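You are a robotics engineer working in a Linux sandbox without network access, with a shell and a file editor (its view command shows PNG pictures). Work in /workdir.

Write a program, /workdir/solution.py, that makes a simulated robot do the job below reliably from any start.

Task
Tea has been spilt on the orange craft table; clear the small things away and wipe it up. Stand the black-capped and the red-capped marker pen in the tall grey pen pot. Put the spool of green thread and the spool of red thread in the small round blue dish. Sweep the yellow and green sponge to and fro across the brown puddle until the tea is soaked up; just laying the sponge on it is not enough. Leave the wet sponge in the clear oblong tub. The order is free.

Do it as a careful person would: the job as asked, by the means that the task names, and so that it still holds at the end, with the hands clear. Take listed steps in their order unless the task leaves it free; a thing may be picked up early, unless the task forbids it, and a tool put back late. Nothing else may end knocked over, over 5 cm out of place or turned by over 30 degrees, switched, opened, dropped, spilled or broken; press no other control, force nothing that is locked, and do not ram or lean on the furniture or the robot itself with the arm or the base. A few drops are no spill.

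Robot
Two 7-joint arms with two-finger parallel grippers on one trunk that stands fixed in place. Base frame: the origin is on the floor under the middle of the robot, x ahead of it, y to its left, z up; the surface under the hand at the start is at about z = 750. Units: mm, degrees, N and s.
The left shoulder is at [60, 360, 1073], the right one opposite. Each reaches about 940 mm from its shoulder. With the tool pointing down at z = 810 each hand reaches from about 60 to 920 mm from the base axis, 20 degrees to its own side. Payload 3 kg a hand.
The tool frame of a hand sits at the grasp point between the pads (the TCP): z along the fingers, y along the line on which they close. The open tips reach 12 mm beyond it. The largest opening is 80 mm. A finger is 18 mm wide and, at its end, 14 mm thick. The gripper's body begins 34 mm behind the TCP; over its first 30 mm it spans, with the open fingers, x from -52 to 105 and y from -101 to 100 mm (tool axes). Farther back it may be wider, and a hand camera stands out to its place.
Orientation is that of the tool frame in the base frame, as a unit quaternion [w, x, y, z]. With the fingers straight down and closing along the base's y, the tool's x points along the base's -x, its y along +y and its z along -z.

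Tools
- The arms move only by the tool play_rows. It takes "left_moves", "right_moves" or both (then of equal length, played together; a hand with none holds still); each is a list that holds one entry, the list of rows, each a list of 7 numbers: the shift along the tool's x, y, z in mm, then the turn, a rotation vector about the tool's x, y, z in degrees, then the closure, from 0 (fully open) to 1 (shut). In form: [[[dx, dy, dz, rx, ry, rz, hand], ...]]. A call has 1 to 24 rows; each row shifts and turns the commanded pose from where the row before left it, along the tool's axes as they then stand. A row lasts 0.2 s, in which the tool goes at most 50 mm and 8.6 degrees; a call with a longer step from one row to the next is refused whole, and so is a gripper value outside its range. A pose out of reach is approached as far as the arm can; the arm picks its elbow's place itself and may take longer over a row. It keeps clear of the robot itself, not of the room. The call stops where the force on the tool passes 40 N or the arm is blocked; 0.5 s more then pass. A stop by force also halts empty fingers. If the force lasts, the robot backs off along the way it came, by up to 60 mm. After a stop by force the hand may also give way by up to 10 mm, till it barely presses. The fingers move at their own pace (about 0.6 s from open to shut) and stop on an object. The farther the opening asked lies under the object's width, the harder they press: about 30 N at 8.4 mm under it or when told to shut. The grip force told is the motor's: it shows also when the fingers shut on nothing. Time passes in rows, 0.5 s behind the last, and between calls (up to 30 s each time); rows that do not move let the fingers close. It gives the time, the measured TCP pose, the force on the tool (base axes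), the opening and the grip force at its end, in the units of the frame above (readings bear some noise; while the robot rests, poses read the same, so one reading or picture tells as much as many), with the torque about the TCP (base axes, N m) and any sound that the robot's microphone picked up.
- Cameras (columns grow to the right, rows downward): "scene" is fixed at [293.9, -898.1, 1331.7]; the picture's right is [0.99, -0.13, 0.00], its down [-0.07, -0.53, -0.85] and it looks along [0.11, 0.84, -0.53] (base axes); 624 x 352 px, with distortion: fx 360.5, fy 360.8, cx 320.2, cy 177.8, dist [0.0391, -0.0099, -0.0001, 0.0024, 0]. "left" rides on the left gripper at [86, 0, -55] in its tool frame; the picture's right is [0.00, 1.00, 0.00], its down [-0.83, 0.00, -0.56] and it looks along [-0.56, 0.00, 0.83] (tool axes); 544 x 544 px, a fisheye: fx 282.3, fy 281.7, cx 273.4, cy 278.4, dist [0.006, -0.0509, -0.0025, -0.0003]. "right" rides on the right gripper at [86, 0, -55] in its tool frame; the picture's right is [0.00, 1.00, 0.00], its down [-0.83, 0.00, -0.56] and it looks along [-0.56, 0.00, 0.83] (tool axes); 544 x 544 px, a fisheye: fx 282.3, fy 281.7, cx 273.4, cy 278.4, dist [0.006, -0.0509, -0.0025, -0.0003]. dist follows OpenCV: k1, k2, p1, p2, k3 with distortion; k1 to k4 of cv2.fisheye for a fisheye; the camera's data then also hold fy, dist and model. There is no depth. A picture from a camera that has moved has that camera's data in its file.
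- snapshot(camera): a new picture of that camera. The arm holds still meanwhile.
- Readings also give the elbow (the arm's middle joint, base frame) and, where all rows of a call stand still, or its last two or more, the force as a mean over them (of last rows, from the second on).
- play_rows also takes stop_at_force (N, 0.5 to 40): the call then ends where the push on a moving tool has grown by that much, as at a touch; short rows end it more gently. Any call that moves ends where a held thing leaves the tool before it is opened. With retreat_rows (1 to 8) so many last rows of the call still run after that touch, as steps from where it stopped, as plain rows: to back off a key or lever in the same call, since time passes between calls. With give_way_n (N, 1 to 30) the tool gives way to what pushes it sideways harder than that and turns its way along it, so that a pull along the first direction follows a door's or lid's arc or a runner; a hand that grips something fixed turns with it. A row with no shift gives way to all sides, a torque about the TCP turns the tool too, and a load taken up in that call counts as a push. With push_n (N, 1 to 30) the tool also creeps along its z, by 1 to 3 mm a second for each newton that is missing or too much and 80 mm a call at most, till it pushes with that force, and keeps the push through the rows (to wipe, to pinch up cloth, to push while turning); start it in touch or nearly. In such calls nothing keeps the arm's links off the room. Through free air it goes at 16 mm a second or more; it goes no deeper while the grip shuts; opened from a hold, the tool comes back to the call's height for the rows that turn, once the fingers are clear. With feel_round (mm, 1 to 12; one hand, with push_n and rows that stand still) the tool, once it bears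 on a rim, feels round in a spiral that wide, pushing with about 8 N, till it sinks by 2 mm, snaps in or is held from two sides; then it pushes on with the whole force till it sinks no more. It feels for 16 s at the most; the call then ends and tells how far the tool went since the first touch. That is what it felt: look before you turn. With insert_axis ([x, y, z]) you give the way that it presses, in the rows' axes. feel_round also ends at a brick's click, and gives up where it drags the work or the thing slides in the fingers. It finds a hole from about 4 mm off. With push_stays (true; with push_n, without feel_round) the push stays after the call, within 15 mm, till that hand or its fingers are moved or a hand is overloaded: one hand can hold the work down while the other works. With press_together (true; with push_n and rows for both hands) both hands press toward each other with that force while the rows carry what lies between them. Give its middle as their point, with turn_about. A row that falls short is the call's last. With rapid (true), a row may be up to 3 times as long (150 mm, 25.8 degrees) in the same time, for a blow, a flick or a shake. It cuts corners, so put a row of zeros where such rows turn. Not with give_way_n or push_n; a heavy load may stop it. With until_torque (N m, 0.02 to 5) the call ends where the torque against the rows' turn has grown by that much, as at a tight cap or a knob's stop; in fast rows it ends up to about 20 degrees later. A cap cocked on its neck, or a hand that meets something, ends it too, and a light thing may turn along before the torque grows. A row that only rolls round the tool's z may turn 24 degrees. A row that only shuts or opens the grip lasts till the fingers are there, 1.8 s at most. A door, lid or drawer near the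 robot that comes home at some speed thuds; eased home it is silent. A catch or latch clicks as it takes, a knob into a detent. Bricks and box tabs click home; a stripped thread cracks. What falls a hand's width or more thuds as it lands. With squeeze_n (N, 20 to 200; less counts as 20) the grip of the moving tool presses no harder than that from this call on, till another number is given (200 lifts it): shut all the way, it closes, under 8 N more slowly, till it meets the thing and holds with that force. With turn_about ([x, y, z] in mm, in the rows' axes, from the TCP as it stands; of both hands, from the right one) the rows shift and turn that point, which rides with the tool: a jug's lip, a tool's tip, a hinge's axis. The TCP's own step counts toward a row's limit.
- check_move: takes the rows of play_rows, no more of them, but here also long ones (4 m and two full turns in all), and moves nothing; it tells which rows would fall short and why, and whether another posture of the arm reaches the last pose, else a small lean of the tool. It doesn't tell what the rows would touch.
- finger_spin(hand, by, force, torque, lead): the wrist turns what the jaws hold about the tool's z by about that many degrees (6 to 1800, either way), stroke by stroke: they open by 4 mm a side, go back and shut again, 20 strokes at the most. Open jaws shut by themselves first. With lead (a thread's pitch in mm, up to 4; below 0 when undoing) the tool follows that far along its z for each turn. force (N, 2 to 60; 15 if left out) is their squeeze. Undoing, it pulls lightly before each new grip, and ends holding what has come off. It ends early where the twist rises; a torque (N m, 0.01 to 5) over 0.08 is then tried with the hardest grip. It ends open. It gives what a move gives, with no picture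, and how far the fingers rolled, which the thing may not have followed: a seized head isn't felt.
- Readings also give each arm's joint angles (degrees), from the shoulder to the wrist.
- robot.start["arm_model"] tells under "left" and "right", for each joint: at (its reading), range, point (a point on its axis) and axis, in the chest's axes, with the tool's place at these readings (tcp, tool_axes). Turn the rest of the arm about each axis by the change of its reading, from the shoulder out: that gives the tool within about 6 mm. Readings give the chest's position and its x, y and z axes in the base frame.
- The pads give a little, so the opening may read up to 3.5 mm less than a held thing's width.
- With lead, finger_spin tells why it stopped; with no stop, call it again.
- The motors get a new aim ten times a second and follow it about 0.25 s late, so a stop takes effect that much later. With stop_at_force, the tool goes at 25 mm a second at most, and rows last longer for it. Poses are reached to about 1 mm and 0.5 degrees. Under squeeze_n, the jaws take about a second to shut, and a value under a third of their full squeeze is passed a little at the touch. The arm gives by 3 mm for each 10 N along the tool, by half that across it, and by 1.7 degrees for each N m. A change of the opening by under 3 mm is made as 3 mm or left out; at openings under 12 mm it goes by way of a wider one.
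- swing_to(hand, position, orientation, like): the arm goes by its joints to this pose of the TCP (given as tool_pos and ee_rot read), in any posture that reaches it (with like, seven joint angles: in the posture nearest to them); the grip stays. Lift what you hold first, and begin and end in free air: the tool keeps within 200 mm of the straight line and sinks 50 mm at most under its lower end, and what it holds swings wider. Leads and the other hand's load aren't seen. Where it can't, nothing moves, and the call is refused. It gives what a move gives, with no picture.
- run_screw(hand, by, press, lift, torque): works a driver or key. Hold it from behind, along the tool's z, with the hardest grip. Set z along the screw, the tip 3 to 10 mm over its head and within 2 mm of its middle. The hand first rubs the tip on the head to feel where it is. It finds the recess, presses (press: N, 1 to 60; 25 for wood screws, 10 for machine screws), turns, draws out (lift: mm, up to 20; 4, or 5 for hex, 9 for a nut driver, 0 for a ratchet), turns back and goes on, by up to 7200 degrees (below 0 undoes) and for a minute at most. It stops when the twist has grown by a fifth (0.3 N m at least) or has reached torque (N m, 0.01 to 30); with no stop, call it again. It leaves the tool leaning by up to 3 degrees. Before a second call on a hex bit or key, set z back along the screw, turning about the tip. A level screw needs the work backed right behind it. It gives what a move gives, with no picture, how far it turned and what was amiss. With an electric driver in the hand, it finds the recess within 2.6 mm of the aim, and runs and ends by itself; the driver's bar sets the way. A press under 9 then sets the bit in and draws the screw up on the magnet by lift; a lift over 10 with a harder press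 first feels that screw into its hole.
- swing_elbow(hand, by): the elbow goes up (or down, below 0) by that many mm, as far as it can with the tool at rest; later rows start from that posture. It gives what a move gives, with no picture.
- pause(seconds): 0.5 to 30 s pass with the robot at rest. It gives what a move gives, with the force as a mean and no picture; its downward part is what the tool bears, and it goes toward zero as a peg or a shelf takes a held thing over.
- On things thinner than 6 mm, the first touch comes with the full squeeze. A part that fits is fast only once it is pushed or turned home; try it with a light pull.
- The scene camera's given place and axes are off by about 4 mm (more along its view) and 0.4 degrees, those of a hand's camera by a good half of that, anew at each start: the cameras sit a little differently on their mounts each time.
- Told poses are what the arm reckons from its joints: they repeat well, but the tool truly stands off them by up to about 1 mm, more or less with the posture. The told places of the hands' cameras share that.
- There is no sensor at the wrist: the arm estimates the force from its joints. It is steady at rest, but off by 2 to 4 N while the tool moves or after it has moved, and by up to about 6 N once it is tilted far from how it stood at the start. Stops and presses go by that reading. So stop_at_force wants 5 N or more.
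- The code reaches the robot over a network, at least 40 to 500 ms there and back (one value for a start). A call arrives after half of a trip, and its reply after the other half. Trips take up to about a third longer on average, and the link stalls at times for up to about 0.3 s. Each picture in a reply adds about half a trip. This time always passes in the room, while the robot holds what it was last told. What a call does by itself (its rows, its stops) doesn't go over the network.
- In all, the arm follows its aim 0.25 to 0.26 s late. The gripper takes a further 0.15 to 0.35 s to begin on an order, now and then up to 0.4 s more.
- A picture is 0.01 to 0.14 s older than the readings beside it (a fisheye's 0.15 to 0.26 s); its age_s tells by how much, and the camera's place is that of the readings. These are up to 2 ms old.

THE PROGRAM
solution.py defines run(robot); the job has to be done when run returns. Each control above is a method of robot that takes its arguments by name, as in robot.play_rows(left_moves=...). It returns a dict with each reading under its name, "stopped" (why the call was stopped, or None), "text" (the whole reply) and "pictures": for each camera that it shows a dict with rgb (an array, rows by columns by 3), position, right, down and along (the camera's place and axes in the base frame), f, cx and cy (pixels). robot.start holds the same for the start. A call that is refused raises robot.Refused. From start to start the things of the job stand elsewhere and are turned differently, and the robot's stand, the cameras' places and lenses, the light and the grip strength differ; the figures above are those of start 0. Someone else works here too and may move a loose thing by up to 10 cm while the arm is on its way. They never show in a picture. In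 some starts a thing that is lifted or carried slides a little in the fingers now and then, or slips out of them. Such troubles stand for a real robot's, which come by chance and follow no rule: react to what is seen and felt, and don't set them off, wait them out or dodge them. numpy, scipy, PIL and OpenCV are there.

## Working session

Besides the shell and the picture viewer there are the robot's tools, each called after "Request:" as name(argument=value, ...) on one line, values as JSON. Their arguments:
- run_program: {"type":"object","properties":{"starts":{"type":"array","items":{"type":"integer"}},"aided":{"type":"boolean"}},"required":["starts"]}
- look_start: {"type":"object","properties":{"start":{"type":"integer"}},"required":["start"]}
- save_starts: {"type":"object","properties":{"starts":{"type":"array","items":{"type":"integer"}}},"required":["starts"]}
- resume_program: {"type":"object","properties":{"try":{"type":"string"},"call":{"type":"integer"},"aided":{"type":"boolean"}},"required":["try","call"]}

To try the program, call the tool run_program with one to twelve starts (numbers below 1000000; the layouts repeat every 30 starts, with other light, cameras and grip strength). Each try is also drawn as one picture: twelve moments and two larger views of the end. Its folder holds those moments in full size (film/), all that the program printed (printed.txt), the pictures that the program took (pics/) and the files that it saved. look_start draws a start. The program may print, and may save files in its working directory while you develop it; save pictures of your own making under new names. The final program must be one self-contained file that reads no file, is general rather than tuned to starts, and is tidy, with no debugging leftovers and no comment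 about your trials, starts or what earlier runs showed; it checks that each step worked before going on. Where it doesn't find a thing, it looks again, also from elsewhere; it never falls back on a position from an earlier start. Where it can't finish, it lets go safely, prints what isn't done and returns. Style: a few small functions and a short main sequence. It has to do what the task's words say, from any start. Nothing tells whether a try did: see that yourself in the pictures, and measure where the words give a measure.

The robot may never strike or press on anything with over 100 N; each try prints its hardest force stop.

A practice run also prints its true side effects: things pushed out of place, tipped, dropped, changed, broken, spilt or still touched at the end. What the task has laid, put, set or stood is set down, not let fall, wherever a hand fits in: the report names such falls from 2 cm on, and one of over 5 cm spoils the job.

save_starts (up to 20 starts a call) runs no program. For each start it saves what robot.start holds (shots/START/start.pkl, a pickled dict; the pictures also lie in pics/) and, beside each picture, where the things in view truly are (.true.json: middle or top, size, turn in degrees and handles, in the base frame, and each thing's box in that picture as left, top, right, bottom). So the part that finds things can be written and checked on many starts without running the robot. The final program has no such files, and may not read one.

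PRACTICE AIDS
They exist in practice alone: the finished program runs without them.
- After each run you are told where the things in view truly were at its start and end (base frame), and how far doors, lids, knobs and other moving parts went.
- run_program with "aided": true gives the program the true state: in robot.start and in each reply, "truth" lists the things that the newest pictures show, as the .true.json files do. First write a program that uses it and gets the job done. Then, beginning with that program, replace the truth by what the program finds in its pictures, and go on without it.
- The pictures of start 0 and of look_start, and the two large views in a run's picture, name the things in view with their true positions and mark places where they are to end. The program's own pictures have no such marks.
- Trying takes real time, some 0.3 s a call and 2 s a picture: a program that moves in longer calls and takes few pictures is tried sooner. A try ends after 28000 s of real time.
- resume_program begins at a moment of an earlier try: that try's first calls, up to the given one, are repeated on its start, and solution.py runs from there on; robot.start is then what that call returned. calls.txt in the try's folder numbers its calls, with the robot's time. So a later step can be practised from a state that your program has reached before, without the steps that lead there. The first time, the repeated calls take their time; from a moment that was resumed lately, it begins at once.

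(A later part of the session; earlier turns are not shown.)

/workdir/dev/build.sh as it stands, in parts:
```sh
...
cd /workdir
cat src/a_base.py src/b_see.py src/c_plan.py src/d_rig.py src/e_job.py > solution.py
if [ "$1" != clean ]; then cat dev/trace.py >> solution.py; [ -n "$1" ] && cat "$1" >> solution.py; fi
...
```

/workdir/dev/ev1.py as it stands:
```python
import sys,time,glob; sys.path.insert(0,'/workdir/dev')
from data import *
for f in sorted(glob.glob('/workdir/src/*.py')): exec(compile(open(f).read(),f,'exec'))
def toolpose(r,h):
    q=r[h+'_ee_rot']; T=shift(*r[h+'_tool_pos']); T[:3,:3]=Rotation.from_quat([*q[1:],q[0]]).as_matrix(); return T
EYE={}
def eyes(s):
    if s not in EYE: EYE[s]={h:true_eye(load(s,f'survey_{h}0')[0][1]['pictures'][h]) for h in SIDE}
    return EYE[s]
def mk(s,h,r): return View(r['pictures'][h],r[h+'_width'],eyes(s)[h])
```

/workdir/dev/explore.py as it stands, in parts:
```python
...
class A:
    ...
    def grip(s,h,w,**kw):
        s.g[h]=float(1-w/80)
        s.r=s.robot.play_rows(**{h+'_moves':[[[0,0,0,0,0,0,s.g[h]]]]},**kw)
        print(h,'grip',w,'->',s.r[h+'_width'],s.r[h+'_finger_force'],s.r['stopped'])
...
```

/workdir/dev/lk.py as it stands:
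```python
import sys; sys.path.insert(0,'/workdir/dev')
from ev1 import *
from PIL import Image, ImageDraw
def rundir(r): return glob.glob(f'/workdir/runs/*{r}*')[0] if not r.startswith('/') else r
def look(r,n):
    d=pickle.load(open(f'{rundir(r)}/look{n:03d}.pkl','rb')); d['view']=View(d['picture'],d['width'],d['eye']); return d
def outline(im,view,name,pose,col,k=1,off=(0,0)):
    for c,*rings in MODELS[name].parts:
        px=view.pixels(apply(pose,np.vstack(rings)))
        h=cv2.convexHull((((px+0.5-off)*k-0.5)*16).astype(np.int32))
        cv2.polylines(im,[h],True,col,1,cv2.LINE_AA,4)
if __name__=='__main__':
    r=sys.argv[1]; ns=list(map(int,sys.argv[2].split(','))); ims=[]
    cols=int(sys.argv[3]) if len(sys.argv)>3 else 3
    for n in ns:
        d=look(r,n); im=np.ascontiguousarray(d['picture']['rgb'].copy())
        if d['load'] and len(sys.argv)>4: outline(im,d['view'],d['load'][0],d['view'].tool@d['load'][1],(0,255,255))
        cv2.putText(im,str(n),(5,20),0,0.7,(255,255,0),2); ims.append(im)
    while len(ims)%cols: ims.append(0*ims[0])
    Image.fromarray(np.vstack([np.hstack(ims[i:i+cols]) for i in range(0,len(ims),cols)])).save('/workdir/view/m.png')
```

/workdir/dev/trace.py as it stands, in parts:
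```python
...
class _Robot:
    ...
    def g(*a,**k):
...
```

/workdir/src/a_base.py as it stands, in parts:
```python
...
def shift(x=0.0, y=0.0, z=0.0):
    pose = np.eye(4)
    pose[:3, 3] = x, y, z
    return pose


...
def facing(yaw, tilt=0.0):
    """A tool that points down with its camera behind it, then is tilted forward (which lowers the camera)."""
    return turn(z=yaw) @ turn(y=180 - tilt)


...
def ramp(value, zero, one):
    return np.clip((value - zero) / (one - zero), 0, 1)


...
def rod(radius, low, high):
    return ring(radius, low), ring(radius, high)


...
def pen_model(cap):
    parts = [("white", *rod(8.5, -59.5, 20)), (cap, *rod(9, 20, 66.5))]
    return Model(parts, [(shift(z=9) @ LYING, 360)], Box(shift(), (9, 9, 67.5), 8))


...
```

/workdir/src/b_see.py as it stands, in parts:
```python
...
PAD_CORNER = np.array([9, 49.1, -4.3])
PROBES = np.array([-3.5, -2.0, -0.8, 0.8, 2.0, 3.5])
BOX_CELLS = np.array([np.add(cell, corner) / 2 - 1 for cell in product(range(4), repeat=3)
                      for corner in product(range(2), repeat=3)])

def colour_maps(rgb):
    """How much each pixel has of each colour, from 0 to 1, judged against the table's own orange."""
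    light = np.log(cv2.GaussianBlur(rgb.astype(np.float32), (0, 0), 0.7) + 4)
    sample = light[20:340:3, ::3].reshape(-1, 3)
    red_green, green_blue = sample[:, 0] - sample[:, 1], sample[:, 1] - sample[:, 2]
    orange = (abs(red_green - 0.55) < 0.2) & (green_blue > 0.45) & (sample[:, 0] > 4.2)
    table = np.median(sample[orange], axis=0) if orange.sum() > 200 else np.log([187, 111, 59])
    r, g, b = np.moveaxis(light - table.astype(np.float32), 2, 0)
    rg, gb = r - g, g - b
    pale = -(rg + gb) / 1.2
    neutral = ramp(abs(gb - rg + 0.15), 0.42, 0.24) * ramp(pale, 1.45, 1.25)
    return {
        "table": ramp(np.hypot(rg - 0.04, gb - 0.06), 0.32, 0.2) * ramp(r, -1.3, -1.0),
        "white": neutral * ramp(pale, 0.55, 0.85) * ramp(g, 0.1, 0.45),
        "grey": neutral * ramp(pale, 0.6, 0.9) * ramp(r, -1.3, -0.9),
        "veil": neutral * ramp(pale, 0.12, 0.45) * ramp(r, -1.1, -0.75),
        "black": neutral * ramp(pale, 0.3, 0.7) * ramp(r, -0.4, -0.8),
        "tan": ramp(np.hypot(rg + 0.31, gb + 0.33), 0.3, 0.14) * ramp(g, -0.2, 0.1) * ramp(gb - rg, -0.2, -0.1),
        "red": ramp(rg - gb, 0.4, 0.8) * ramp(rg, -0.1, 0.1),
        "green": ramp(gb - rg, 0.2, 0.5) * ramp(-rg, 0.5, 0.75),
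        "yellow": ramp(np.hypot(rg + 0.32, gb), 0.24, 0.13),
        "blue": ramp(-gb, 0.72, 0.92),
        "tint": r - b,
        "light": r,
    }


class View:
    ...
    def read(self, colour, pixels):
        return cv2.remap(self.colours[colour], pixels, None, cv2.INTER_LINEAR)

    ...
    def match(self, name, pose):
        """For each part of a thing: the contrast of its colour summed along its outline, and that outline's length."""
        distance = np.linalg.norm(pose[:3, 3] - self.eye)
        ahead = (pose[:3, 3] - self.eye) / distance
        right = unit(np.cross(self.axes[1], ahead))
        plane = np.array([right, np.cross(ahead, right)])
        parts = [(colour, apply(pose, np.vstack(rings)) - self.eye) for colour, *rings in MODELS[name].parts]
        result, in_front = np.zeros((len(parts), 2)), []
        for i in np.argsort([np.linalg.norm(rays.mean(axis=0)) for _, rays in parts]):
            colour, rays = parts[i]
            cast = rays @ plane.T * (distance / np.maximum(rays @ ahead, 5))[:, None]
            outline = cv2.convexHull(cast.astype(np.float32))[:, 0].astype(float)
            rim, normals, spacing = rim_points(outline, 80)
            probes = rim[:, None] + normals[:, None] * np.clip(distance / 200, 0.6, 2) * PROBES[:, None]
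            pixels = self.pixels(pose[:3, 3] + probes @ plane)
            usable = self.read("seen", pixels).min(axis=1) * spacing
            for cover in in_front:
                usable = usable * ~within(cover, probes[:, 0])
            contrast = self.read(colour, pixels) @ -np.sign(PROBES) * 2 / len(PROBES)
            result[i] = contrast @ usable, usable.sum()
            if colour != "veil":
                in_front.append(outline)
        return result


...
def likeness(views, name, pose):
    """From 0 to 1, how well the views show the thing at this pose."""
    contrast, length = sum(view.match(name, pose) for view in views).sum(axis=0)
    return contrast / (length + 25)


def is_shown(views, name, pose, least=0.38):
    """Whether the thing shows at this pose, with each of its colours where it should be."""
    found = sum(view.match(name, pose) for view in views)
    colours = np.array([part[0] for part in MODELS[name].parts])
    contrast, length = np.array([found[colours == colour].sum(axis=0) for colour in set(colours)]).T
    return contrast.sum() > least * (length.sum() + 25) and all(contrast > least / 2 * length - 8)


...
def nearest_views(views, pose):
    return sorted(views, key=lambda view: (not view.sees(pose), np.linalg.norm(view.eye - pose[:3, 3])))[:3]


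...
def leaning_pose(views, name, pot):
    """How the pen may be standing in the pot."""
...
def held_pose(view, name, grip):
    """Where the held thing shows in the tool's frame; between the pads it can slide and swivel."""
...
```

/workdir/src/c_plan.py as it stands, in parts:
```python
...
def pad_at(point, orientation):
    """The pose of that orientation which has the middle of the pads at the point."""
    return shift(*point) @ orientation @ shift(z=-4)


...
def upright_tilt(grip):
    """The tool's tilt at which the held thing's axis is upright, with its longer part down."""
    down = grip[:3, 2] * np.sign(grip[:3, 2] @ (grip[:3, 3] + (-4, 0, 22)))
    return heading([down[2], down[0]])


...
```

View /workdir/view/m.png

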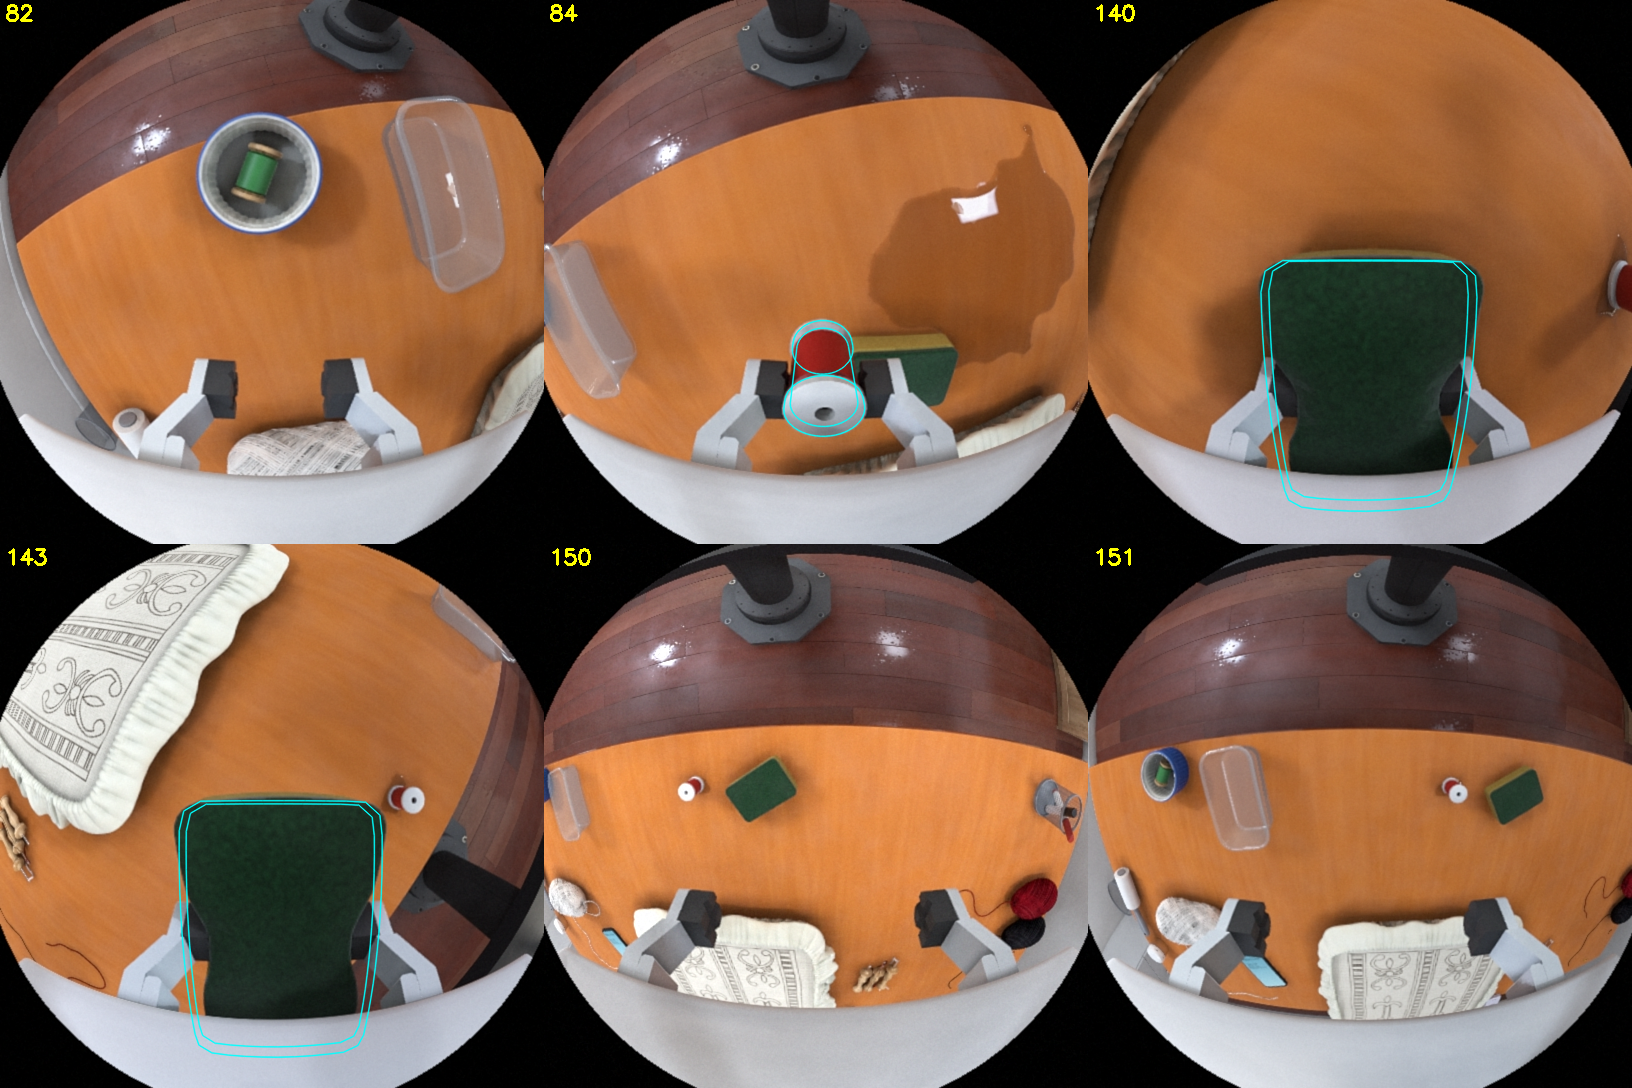

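```bash
cd /workdir && grep -n "find tub" runs/011_start40/printed.txt | grep -c NONE; grep -n -B3 "find tub: NONE" runs/011_start40/printed.txt | grep look; python3 dev/lk.py 011_start40 179,188,38,7,139,35 3 o; python3 - <<'EOF'
import sys; sys.path.insert(0,'/workdir/dev')
from lk import *
def pr(n,pts):
    d=look('011_start40',n); rgb=d['picture']['rgb']; v=d['view']
    light=np.log(cv2.GaussianBlur(rgb.astype(np.float32),(0,0),0.7)+4)
    for lab,(x,y) in pts.items():
        r=v.colours['light'][y,x]; t=v.colours['tint'][y,x]; 
        print(n,lab,rgb[y,x],'r%.2f pale%.2f'%(r,-t/1.2),{k:round(float(m[y,x]),2) for k,m in v.colours.items() if k not in('light','tint','seen') and m[y,x]>0.05})
pr(8,{'body':(274,250),'bodyedge':(258,250),'cap':(274,360),'potfloor':(278,40),'wall':(120,300)})
pr(36,{'body':(274,250),'cap':(274,360),'blackcap':(222,105),'inpot':(270,58)})
pr(9,{'top':(238,170),'cap':(255,195),'body':(272,215),'floor':(295,205)})
pr(37,{'top':(212,165),'cap':(228,185),'body':(245,208),'redcap':(222,250),'redbody':(275,215)})
EOF
```

```text
14
1348-    #1083 look 179 right
1406-    #1121 look 188 right
1464-    #1159 look 197 right
1522-    #1197 look 206 right
1580-    #1235 look 215 right
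1638-    #1273 look 224 right
1696-    #1311 look 233 right
2185-    #1612 look 322 right
2243-    #1650 look 331 right
2301-    #1688 look 340 right
2359-    #1726 look 349 right
2417-    #1764 look 358 right
2475-    #1802 look 367 right
2533-    #1840 look 376 right
8 body [146 139 140] r-0.35 pale0.87 {'grey': 0.91, 'veil': 1.0}
8 bodyedge [162 158 160] r-0.24 pale0.89 {'white': 0.33, 'grey': 0.98, 'veil': 1.0}
8 cap [36 37 38] r-1.65 pale0.93 {'black': 1.0}
8 potfloor [116 118 128] r-0.58 pale0.98 {'grey': 1.0, 'veil': 1.0, 'black': 0.44}
8 wall [172 171 175] r-0.19 pale0.92 {'white': 0.51, 'grey': 1.0, 'veil': 1.0}
36 body [141 139 142] r-0.30 pale0.91 {'white': 0.18, 'grey': 1.0, 'veil': 1.0}
36 cap [100  41  41] r-0.64 pale0.22 {'red': 1.0}
36 blackcap [32 27 28] r-1.74 pale0.80 {'black': 1.0}
36 inpot [170 159 161] r-0.13 pale0.86 {'white': 0.53, 'grey': 0.86, 'veil': 1.0}
9 top [47 47 50] r-1.37 pale0.97 {'black': 1.0}
9 cap [61 40 30] r-1.15 pale0.39 {'black': 0.23}
9 body [162 145 141] r-0.22 pale0.81 {'white': 0.16, 'grey': 0.7, 'veil': 1.0}
9 floor [ 93  96 103] r-0.73 pale1.00 {'grey': 1.0, 'veil': 1.0, 'black': 0.82}
37 top [51 52 57] r-1.37 pale0.99 {'black': 1.0}
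37 cap [48 36 33] r-1.43 pale0.61 {'black': 0.78}
37 body [160 153 155] r-0.29 pale0.88 {'white': 0.13, 'grey': 0.93, 'veil': 1.0}
37 redcap [136  42  42] r-0.45 pale-0.03 {'red': 1.0}
37 redbody [188 183 186] r-0.13 pale0.90 {'white': 0.65, 'grey': 0.99, 'veil': 1.0}
```

View /workdir/view/m.png

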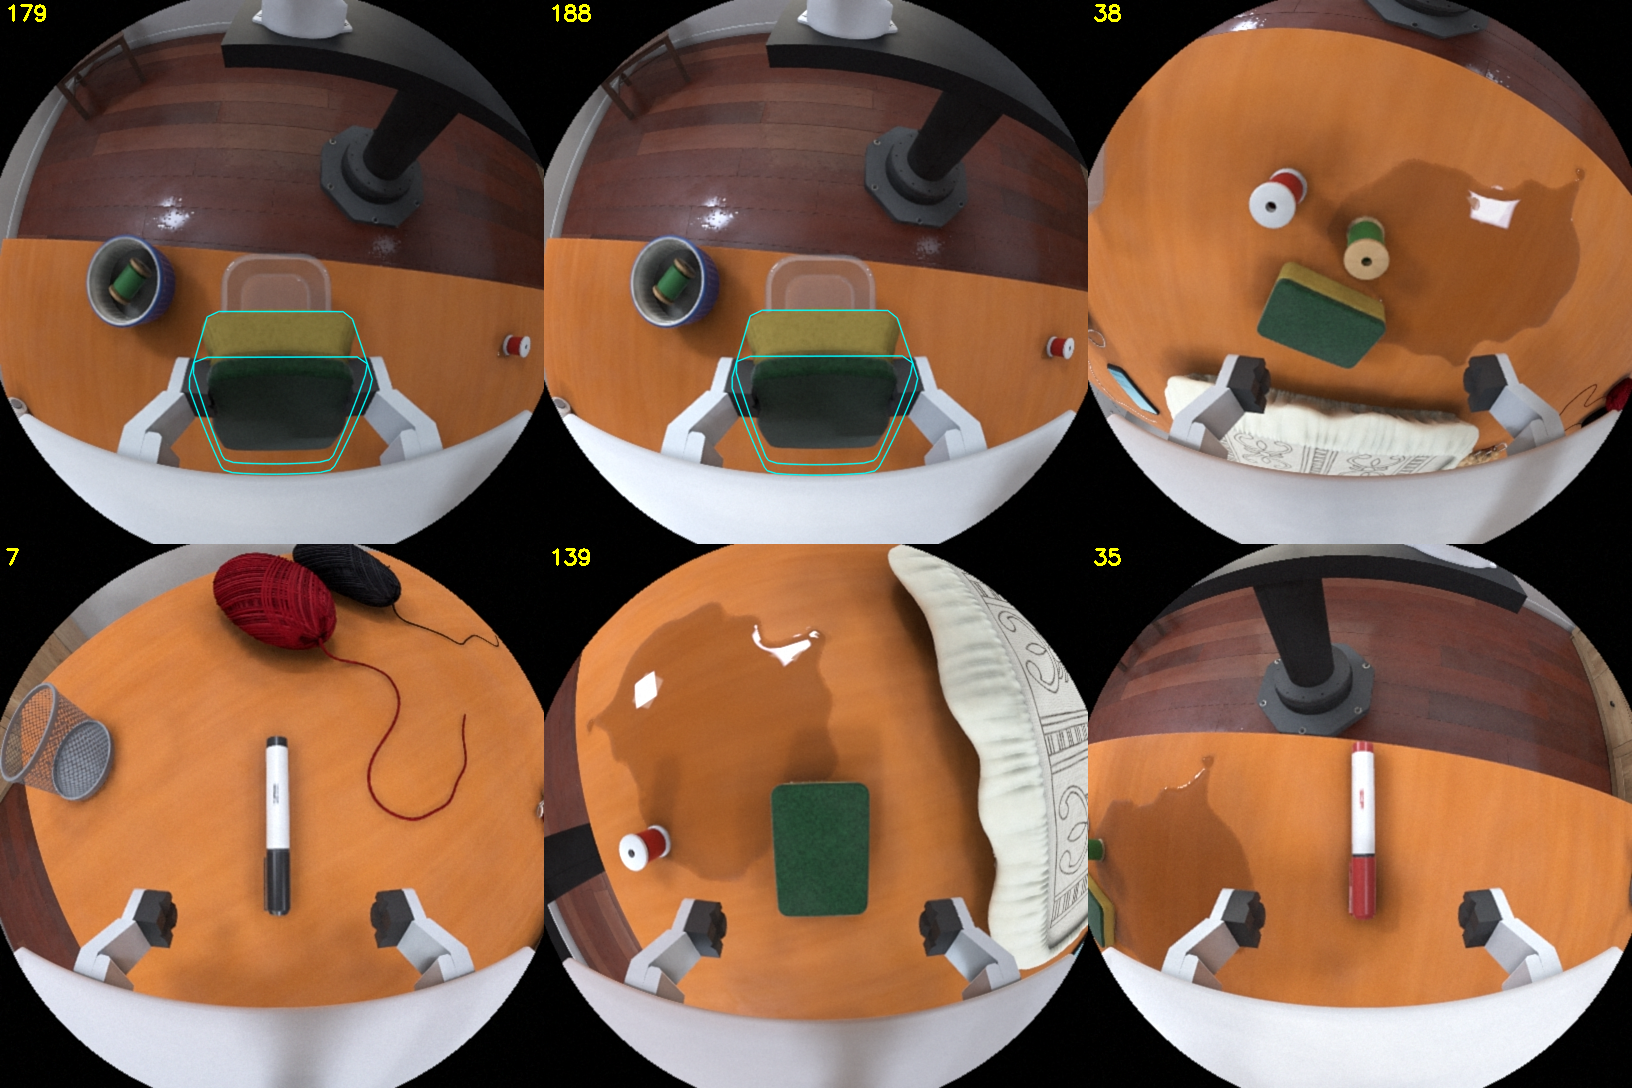

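```bash
cd /workdir && python3 - <<'EOF'
import sys; sys.path.insert(0,'/workdir/dev')
from lk import *
ims=[]
for n,(x,y) in ((35,(150,370)),(7,(155,370)),(82,(215,385)),(84,(250,380)),(81,(250,380)),(179,(200,385))):
    d=look('011_start40',n); rgb=d['picture']['rgb'][y-50:y+50,x-50:x+50]
    im=cv2.resize((255*(rgb/255.)**0.55).astype('u1'),None,fx=5,fy=5,interpolation=cv2.INTER_CUBIC); ims.append(im)
Image.fromarray(np.vstack([np.hstack(ims[:3]),np.hstack(ims[3:])])).save('view/m.png')
EOF
grep -n "fingers 0" runs/011_start40/printed.txt | head -30;  grep -n -B4 "fingers 0" runs/011_start40/printed.txt | grep option | head -30
```

```text
35:    #23 fingers 0 -> w19.5 f23.0
163:    #102 fingers 0 -> w19.5 f22.7
195:    #124 fingers 0 -> w16.4 f23.3
238:    #152 fingers 0 -> w16.4 f22.6
281:    #181 fingers 0 -> w16.4 f23.1
324:    #211 fingers 0 -> w16.4 f22.5
367:    #241 fingers 0 -> w16.4 f22.6
410:    #271 fingers 0 -> w16.4 f23.0
453:    #300 fingers 0 -> w27.3 f22.9
485:    #322 fingers 0 -> w26.9 f22.7
538:    #357 fingers 0 -> w26.9 f23.2
591:    #392 fingers 0 -> w26.9 f23.2
644:    #427 fingers 0 -> w16.4 f23.0
687:    #455 fingers 0 -> w26.9 f22.9
742:    #490 fingers 0 -> w16.4 f22.7
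785:    #518 fingers 0 -> w26.9 f23.2
1865:    #1414 fingers 0 -> w26.9 f23.0
32-    option c4 (732,461,767) lean(34,-20) yaw-121 op46
160-    option c0 (642,265,767) lean(-5,40) yaw7 op46
192-    option c0 (662,-52,784) lean(0,-0) yaw15 op58
235-    option c0 (659,-38,784) lean(0,-0) yaw-0 op58
278-    option c0 (658,-24,784) lean(0,-0) yaw-0 op58
321-    option c9 (658,-18,783) lean(0,15) yaw-0 op58
364-    option c9 (658,-27,783) lean(0,15) yaw-0 op58
407-    option c0 (652,-25,784) lean(0,-0) yaw15 op58
450-    option c9 (656,-40,783) lean(0,15) yaw-0 op58
482-    option c9 (641,-115,783) lean(4,14) yaw-15 op58
535-    option c9 (608,-71,783) lean(0,15) yaw-0 op58
588-    option c9 (608,-71,783) lean(0,15) yaw-0 op58
641-    option c9 (608,-70,783) lean(0,15) yaw-0 op58
684-    option c4 (601,-71,784) lean(0,-0) yaw-0 op58
739-    option c3 (613,-68,784) lean(0,-0) yaw-0 op58
782-    option c9 (614,-60,783) lean(0,15) yaw-0 op58
1862-    option c2 (606,-29,784) lean(-0,-0) yaw-45 op58
```

View /workdir/view/m.png

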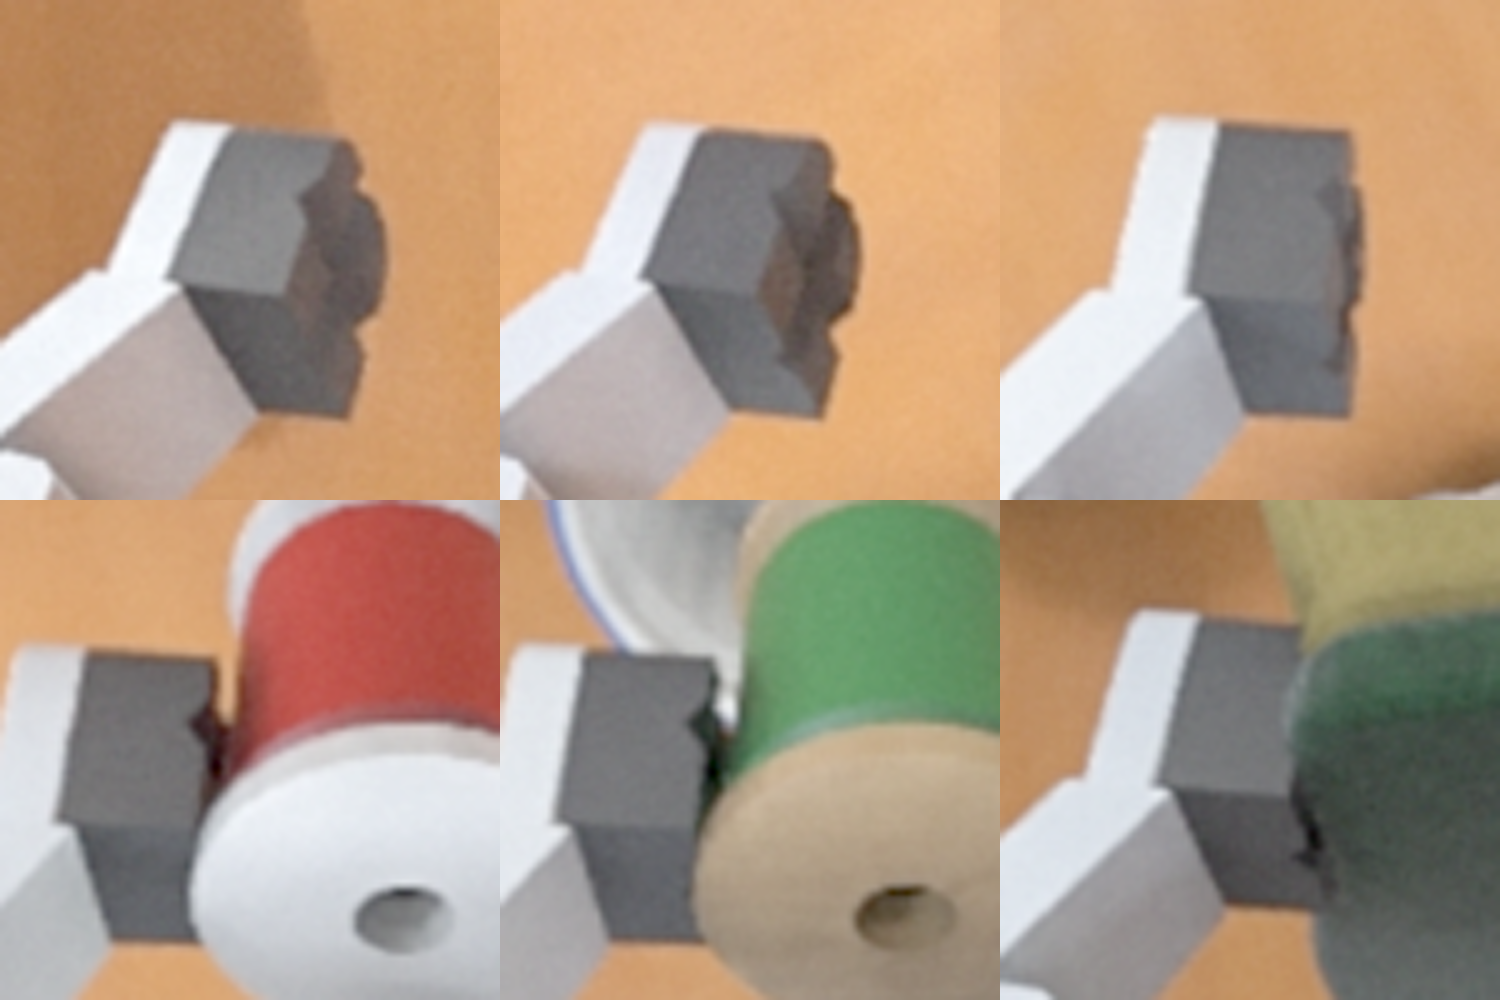

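```bash
cd /workdir && cp -r src src_v1 && python3 - <<'EOF'
p='src/b_see.py'; s=open(p).read()
s=s.replace('''"white": neutral * ramp(pale, 0.55, 0.85) * ramp(g, 0.1, 0.45),''','''"white": neutral * ramp(pale, 0.5, 0.8) * ramp(g, -0.25, 0.05),''')
s=s.replace('''"black": neutral * ramp(pale, 0.3, 0.7) * ramp(r, -0.4, -0.8),''','''"black": neutral * ramp(pale - r / 2, 0.6, 0.95) * ramp(r, -0.5, -0.9),''')
s=s.replace('''        "tint": r - b,
        "light": r,''','''        "shade": np.dstack([r, g, b]),''')
s=s.replace('''            contrast = self.read(colour, pixels) @ -np.sign(PROBES) * 2 / len(PROBES)
''','''            amount, shade = self.read(colour, pixels), self.read("shade", pixels)
            edge = np.linalg.norm(ACROSS @ shade, axis=1) / (np.linalg.norm(np.diff(shade, axis=1), axis=2).sum(axis=1) + 0.15)
            contrast = np.maximum(amount @ ACROSS, (colour != "veil") * amount[:, :2].mean(axis=1) * edge)
''')
s=s.replace('''PROBES = np.array([-3.5, -2.0, -0.8, 0.8, 2.0, 3.5])
''','''PROBES = np.array([-3.5, -2.0, -0.8, 0.8, 2.0, 3.5])
ACROSS = -np.sign(PROBES) / 3
''')
open(p,'w').write(s)
p='src/a_base.py'; s=open(p).read()
s=s.replace('''parts = [("white", *rod(8.5, -59.5, 20)), (cap, *rod(9, 20, 66.5))]''','''parts = [("white", *rod(8.5, -59.5, 20)), (cap, *rod(9, 20, 66.5)), (cap, *rod(8, -67.5, -59.5))]''')
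open(p,'w').write(s)
EOF
cat > dev/h1.py <<'EOF'
import sys; sys.path.insert(0,'/workdir/dev')
from lk import *
r='011_start40'
for n in (8,36,81,84,140,179):
    d=look(r,n); name,grip=d['load']
    if n in (81,84): grip=np.linalg.inv(pad_at([0,0,8],facing(0,-15)))
    if n==140: grip=np.linalg.inv(pad_at([0,0,4],facing(0,-25)))
    if n==179: grip=np.linalg.inv(pad_at([-32,0,9],facing(0,0)))
    v=d['view']; t=time.time(); g=held_pose(v,name,grip)
    print(n,name,'nominal L%.2f'%likeness([v],name,v.tool@grip),grip[:3,3].round(1),round(upright_tilt(grip),1),'->',None if g is None else (g[:3,3].round(1),round(upright_tilt(g),1),round(likeness([v],name,v.tool@g),2)),round(time.time()-t,1))
for ns in ([9],[10],[11],[37],[36],[15,16,17],[381,378,379,380]):
    ds=[look(r,n) for n in ns]; vs=[d['view'] for d in ds]; T=[t for d in ds for t in d['truth']]
    pot=shift(*[t for t in T if t['name']=='pen pot'][0]['centre'])
    for name in ('black pen','red pen'):
        t=time.time(); p=leaning_pose(vs,name,pot); nv=nearest_views(vs,p)
        m=sum(v.match(name,p) for v in nv)
        print(ns,name,p[:3,3].round(),p[:3,2].round(2),'L%.2f'%likeness(nv,name,p),is_shown(nv,name,p),m.round().tolist(),{tuple(t['centre']) for t in T if t['name']=='marker pen' and t['centre'][2]>780},round(time.time()-t,1))
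EOF
export OMP_NUM_THREADS=1 OPENBLAS_NUM_THREADS=1; python3 dev/h1.py
```

```text
8 black pen nominal L0.65 [31.1  0.  36. ] 50.0 -> (array([30.9,  0. , 36.8]), np.float64(48.3), np.float64(0.73)) 0.4
36 red pen nominal L0.62 [31.1  0.  36. ] 50.0 -> (array([30.7, -0. , 40.2]), np.float64(50.1), np.float64(0.66)) 0.4
81 green spool nominal L0.44 [-2.1  0.  11.7] -15.0 -> (array([-2.5,  0. , 11.7]), np.float64(-16.5), np.float64(0.5)) 0.3
84 red spool nominal L0.52 [-2.1  0.  11.7] -15.0 -> (array([-5.7,  0. , 14.4]), np.float64(-15.8), np.float64(0.71)) 0.4
140 sponge nominal L0.35 [-1.7  0.   7.6] -25.0 -> (array([ 1.4,  0. , -0.2]), np.float64(-32.9), np.float64(0.56)) 0.2
179 sponge nominal L0.39 [-32.   0.  13.] 0.0 -> (array([-31.5,   0. ,  19. ]), np.float64(8.3), np.float64(0.51)) 0.3
[9] black pen [617. 649. 817.] [ 0.24  0.43 -0.87] L0.46 True [[49.0, 93.0], [4.0, 36.0], [52.0, 76.0]] {(613.0, 644.0, 819.0)} 0.5
[9] red pen [618. 650. 821.] [ 0.21  0.29 -0.93] L0.23 False [[43.0, 62.0], [0.0, 24.0], [0.0, 78.0]] {(613.0, 644.0, 819.0)} 0.5
[10] black pen [607. 652. 817.] [ 0.07  0.47 -0.88] L0.39 True [[14.0, 47.0], [4.0, 20.0], [47.0, 76.0]] {(613.0, 644.0, 819.0)} 0.5
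[10] red pen [636. 658. 818.] [0.17 0.42 0.89] L0.17 False [[42.0, 113.0], [0.0, 117.0], [0.0, 0.0]] {(613.0, 644.0, 819.0)} 0.5
[11] black pen [615. 649. 815.] [-0.18 -0.5   0.85] L0.52 True [[49.0, 95.0], [85.0, 139.0], [0.0, 0.0]] {(613.0, 644.0, 819.0)} 0.5
[11] red pen [614. 655. 817.] [ 0.19  0.46 -0.87] L0.25 False [[67.0, 118.0], [0.0, 48.0], [0.0, 73.0]] {(613.0, 644.0, 819.0)} 0.5
[37] black pen [621. 631. 819.] [-0.28 -0.34  0.9 ] L0.55 True [[33.0, 65.0], [86.0, 127.0], [0.0, 0.0]] {(621.0, 631.0, 818.0), (628.0, 648.0, 816.0)} 0.5
[37] red pen [629. 647. 817.] [ 0.38 -0.29  0.87] L0.73 True [[75.0, 88.0], [109.0, 138.0], [0.0, 0.0]] {(621.0, 631.0, 818.0), (628.0, 648.0, 816.0)} 0.5
[36] black pen [616. 646. 811.] [-0.13 -0.6   0.79] L0.63 True [[71.0, 135.0], [126.0, 144.0], [6.0, 17.0]] {(621.0, 653.0, 971.0), (613.0, 644.0, 819.0)} 0.5
[36] red pen [614. 642. 820.] [-0.21 -0.33  0.92] L0.29 False [[77.0, 102.0], [0.0, 141.0], [0.0, 0.0]] {(621.0, 653.0, 971.0), (613.0, 644.0, 819.0)} 0.6
[15, 16, 17] black pen [612. 642. 820.] [-0.22 -0.34  0.91] L0.59 True [[96.0, 204.0], [221.0, 312.0], [0.0, 0.0]] {(613.0, 644.0, 819.0)} 1.5
[15, 16, 17] red pen [609. 649. 821.] [-0.28 -0.22  0.94] L0.16 False [[93.0, 246.0], [0.0, 316.0], [0.0, 0.0]] {(613.0, 644.0, 819.0)} 1.4
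[381, 378, 379, 380] black pen [621. 630. 817.] [-0.3  -0.38  0.88] L0.62 True [[95.0, 180.0], [216.0, 299.0], [0.0, 0.0]] {(621.0, 631.0, 818.0), (628.0, 648.0, 816.0)} 1.4
[381, 378, 379, 380] red pen [628. 646. 816.] [ 0.39 -0.32  0.86] L0.64 True [[186.0, 343.0], [232.0, 287.0], [0.0, 1.0]] {(621.0, 631.0, 818.0), (628.0, 648.0, 816.0)} 1.3
```

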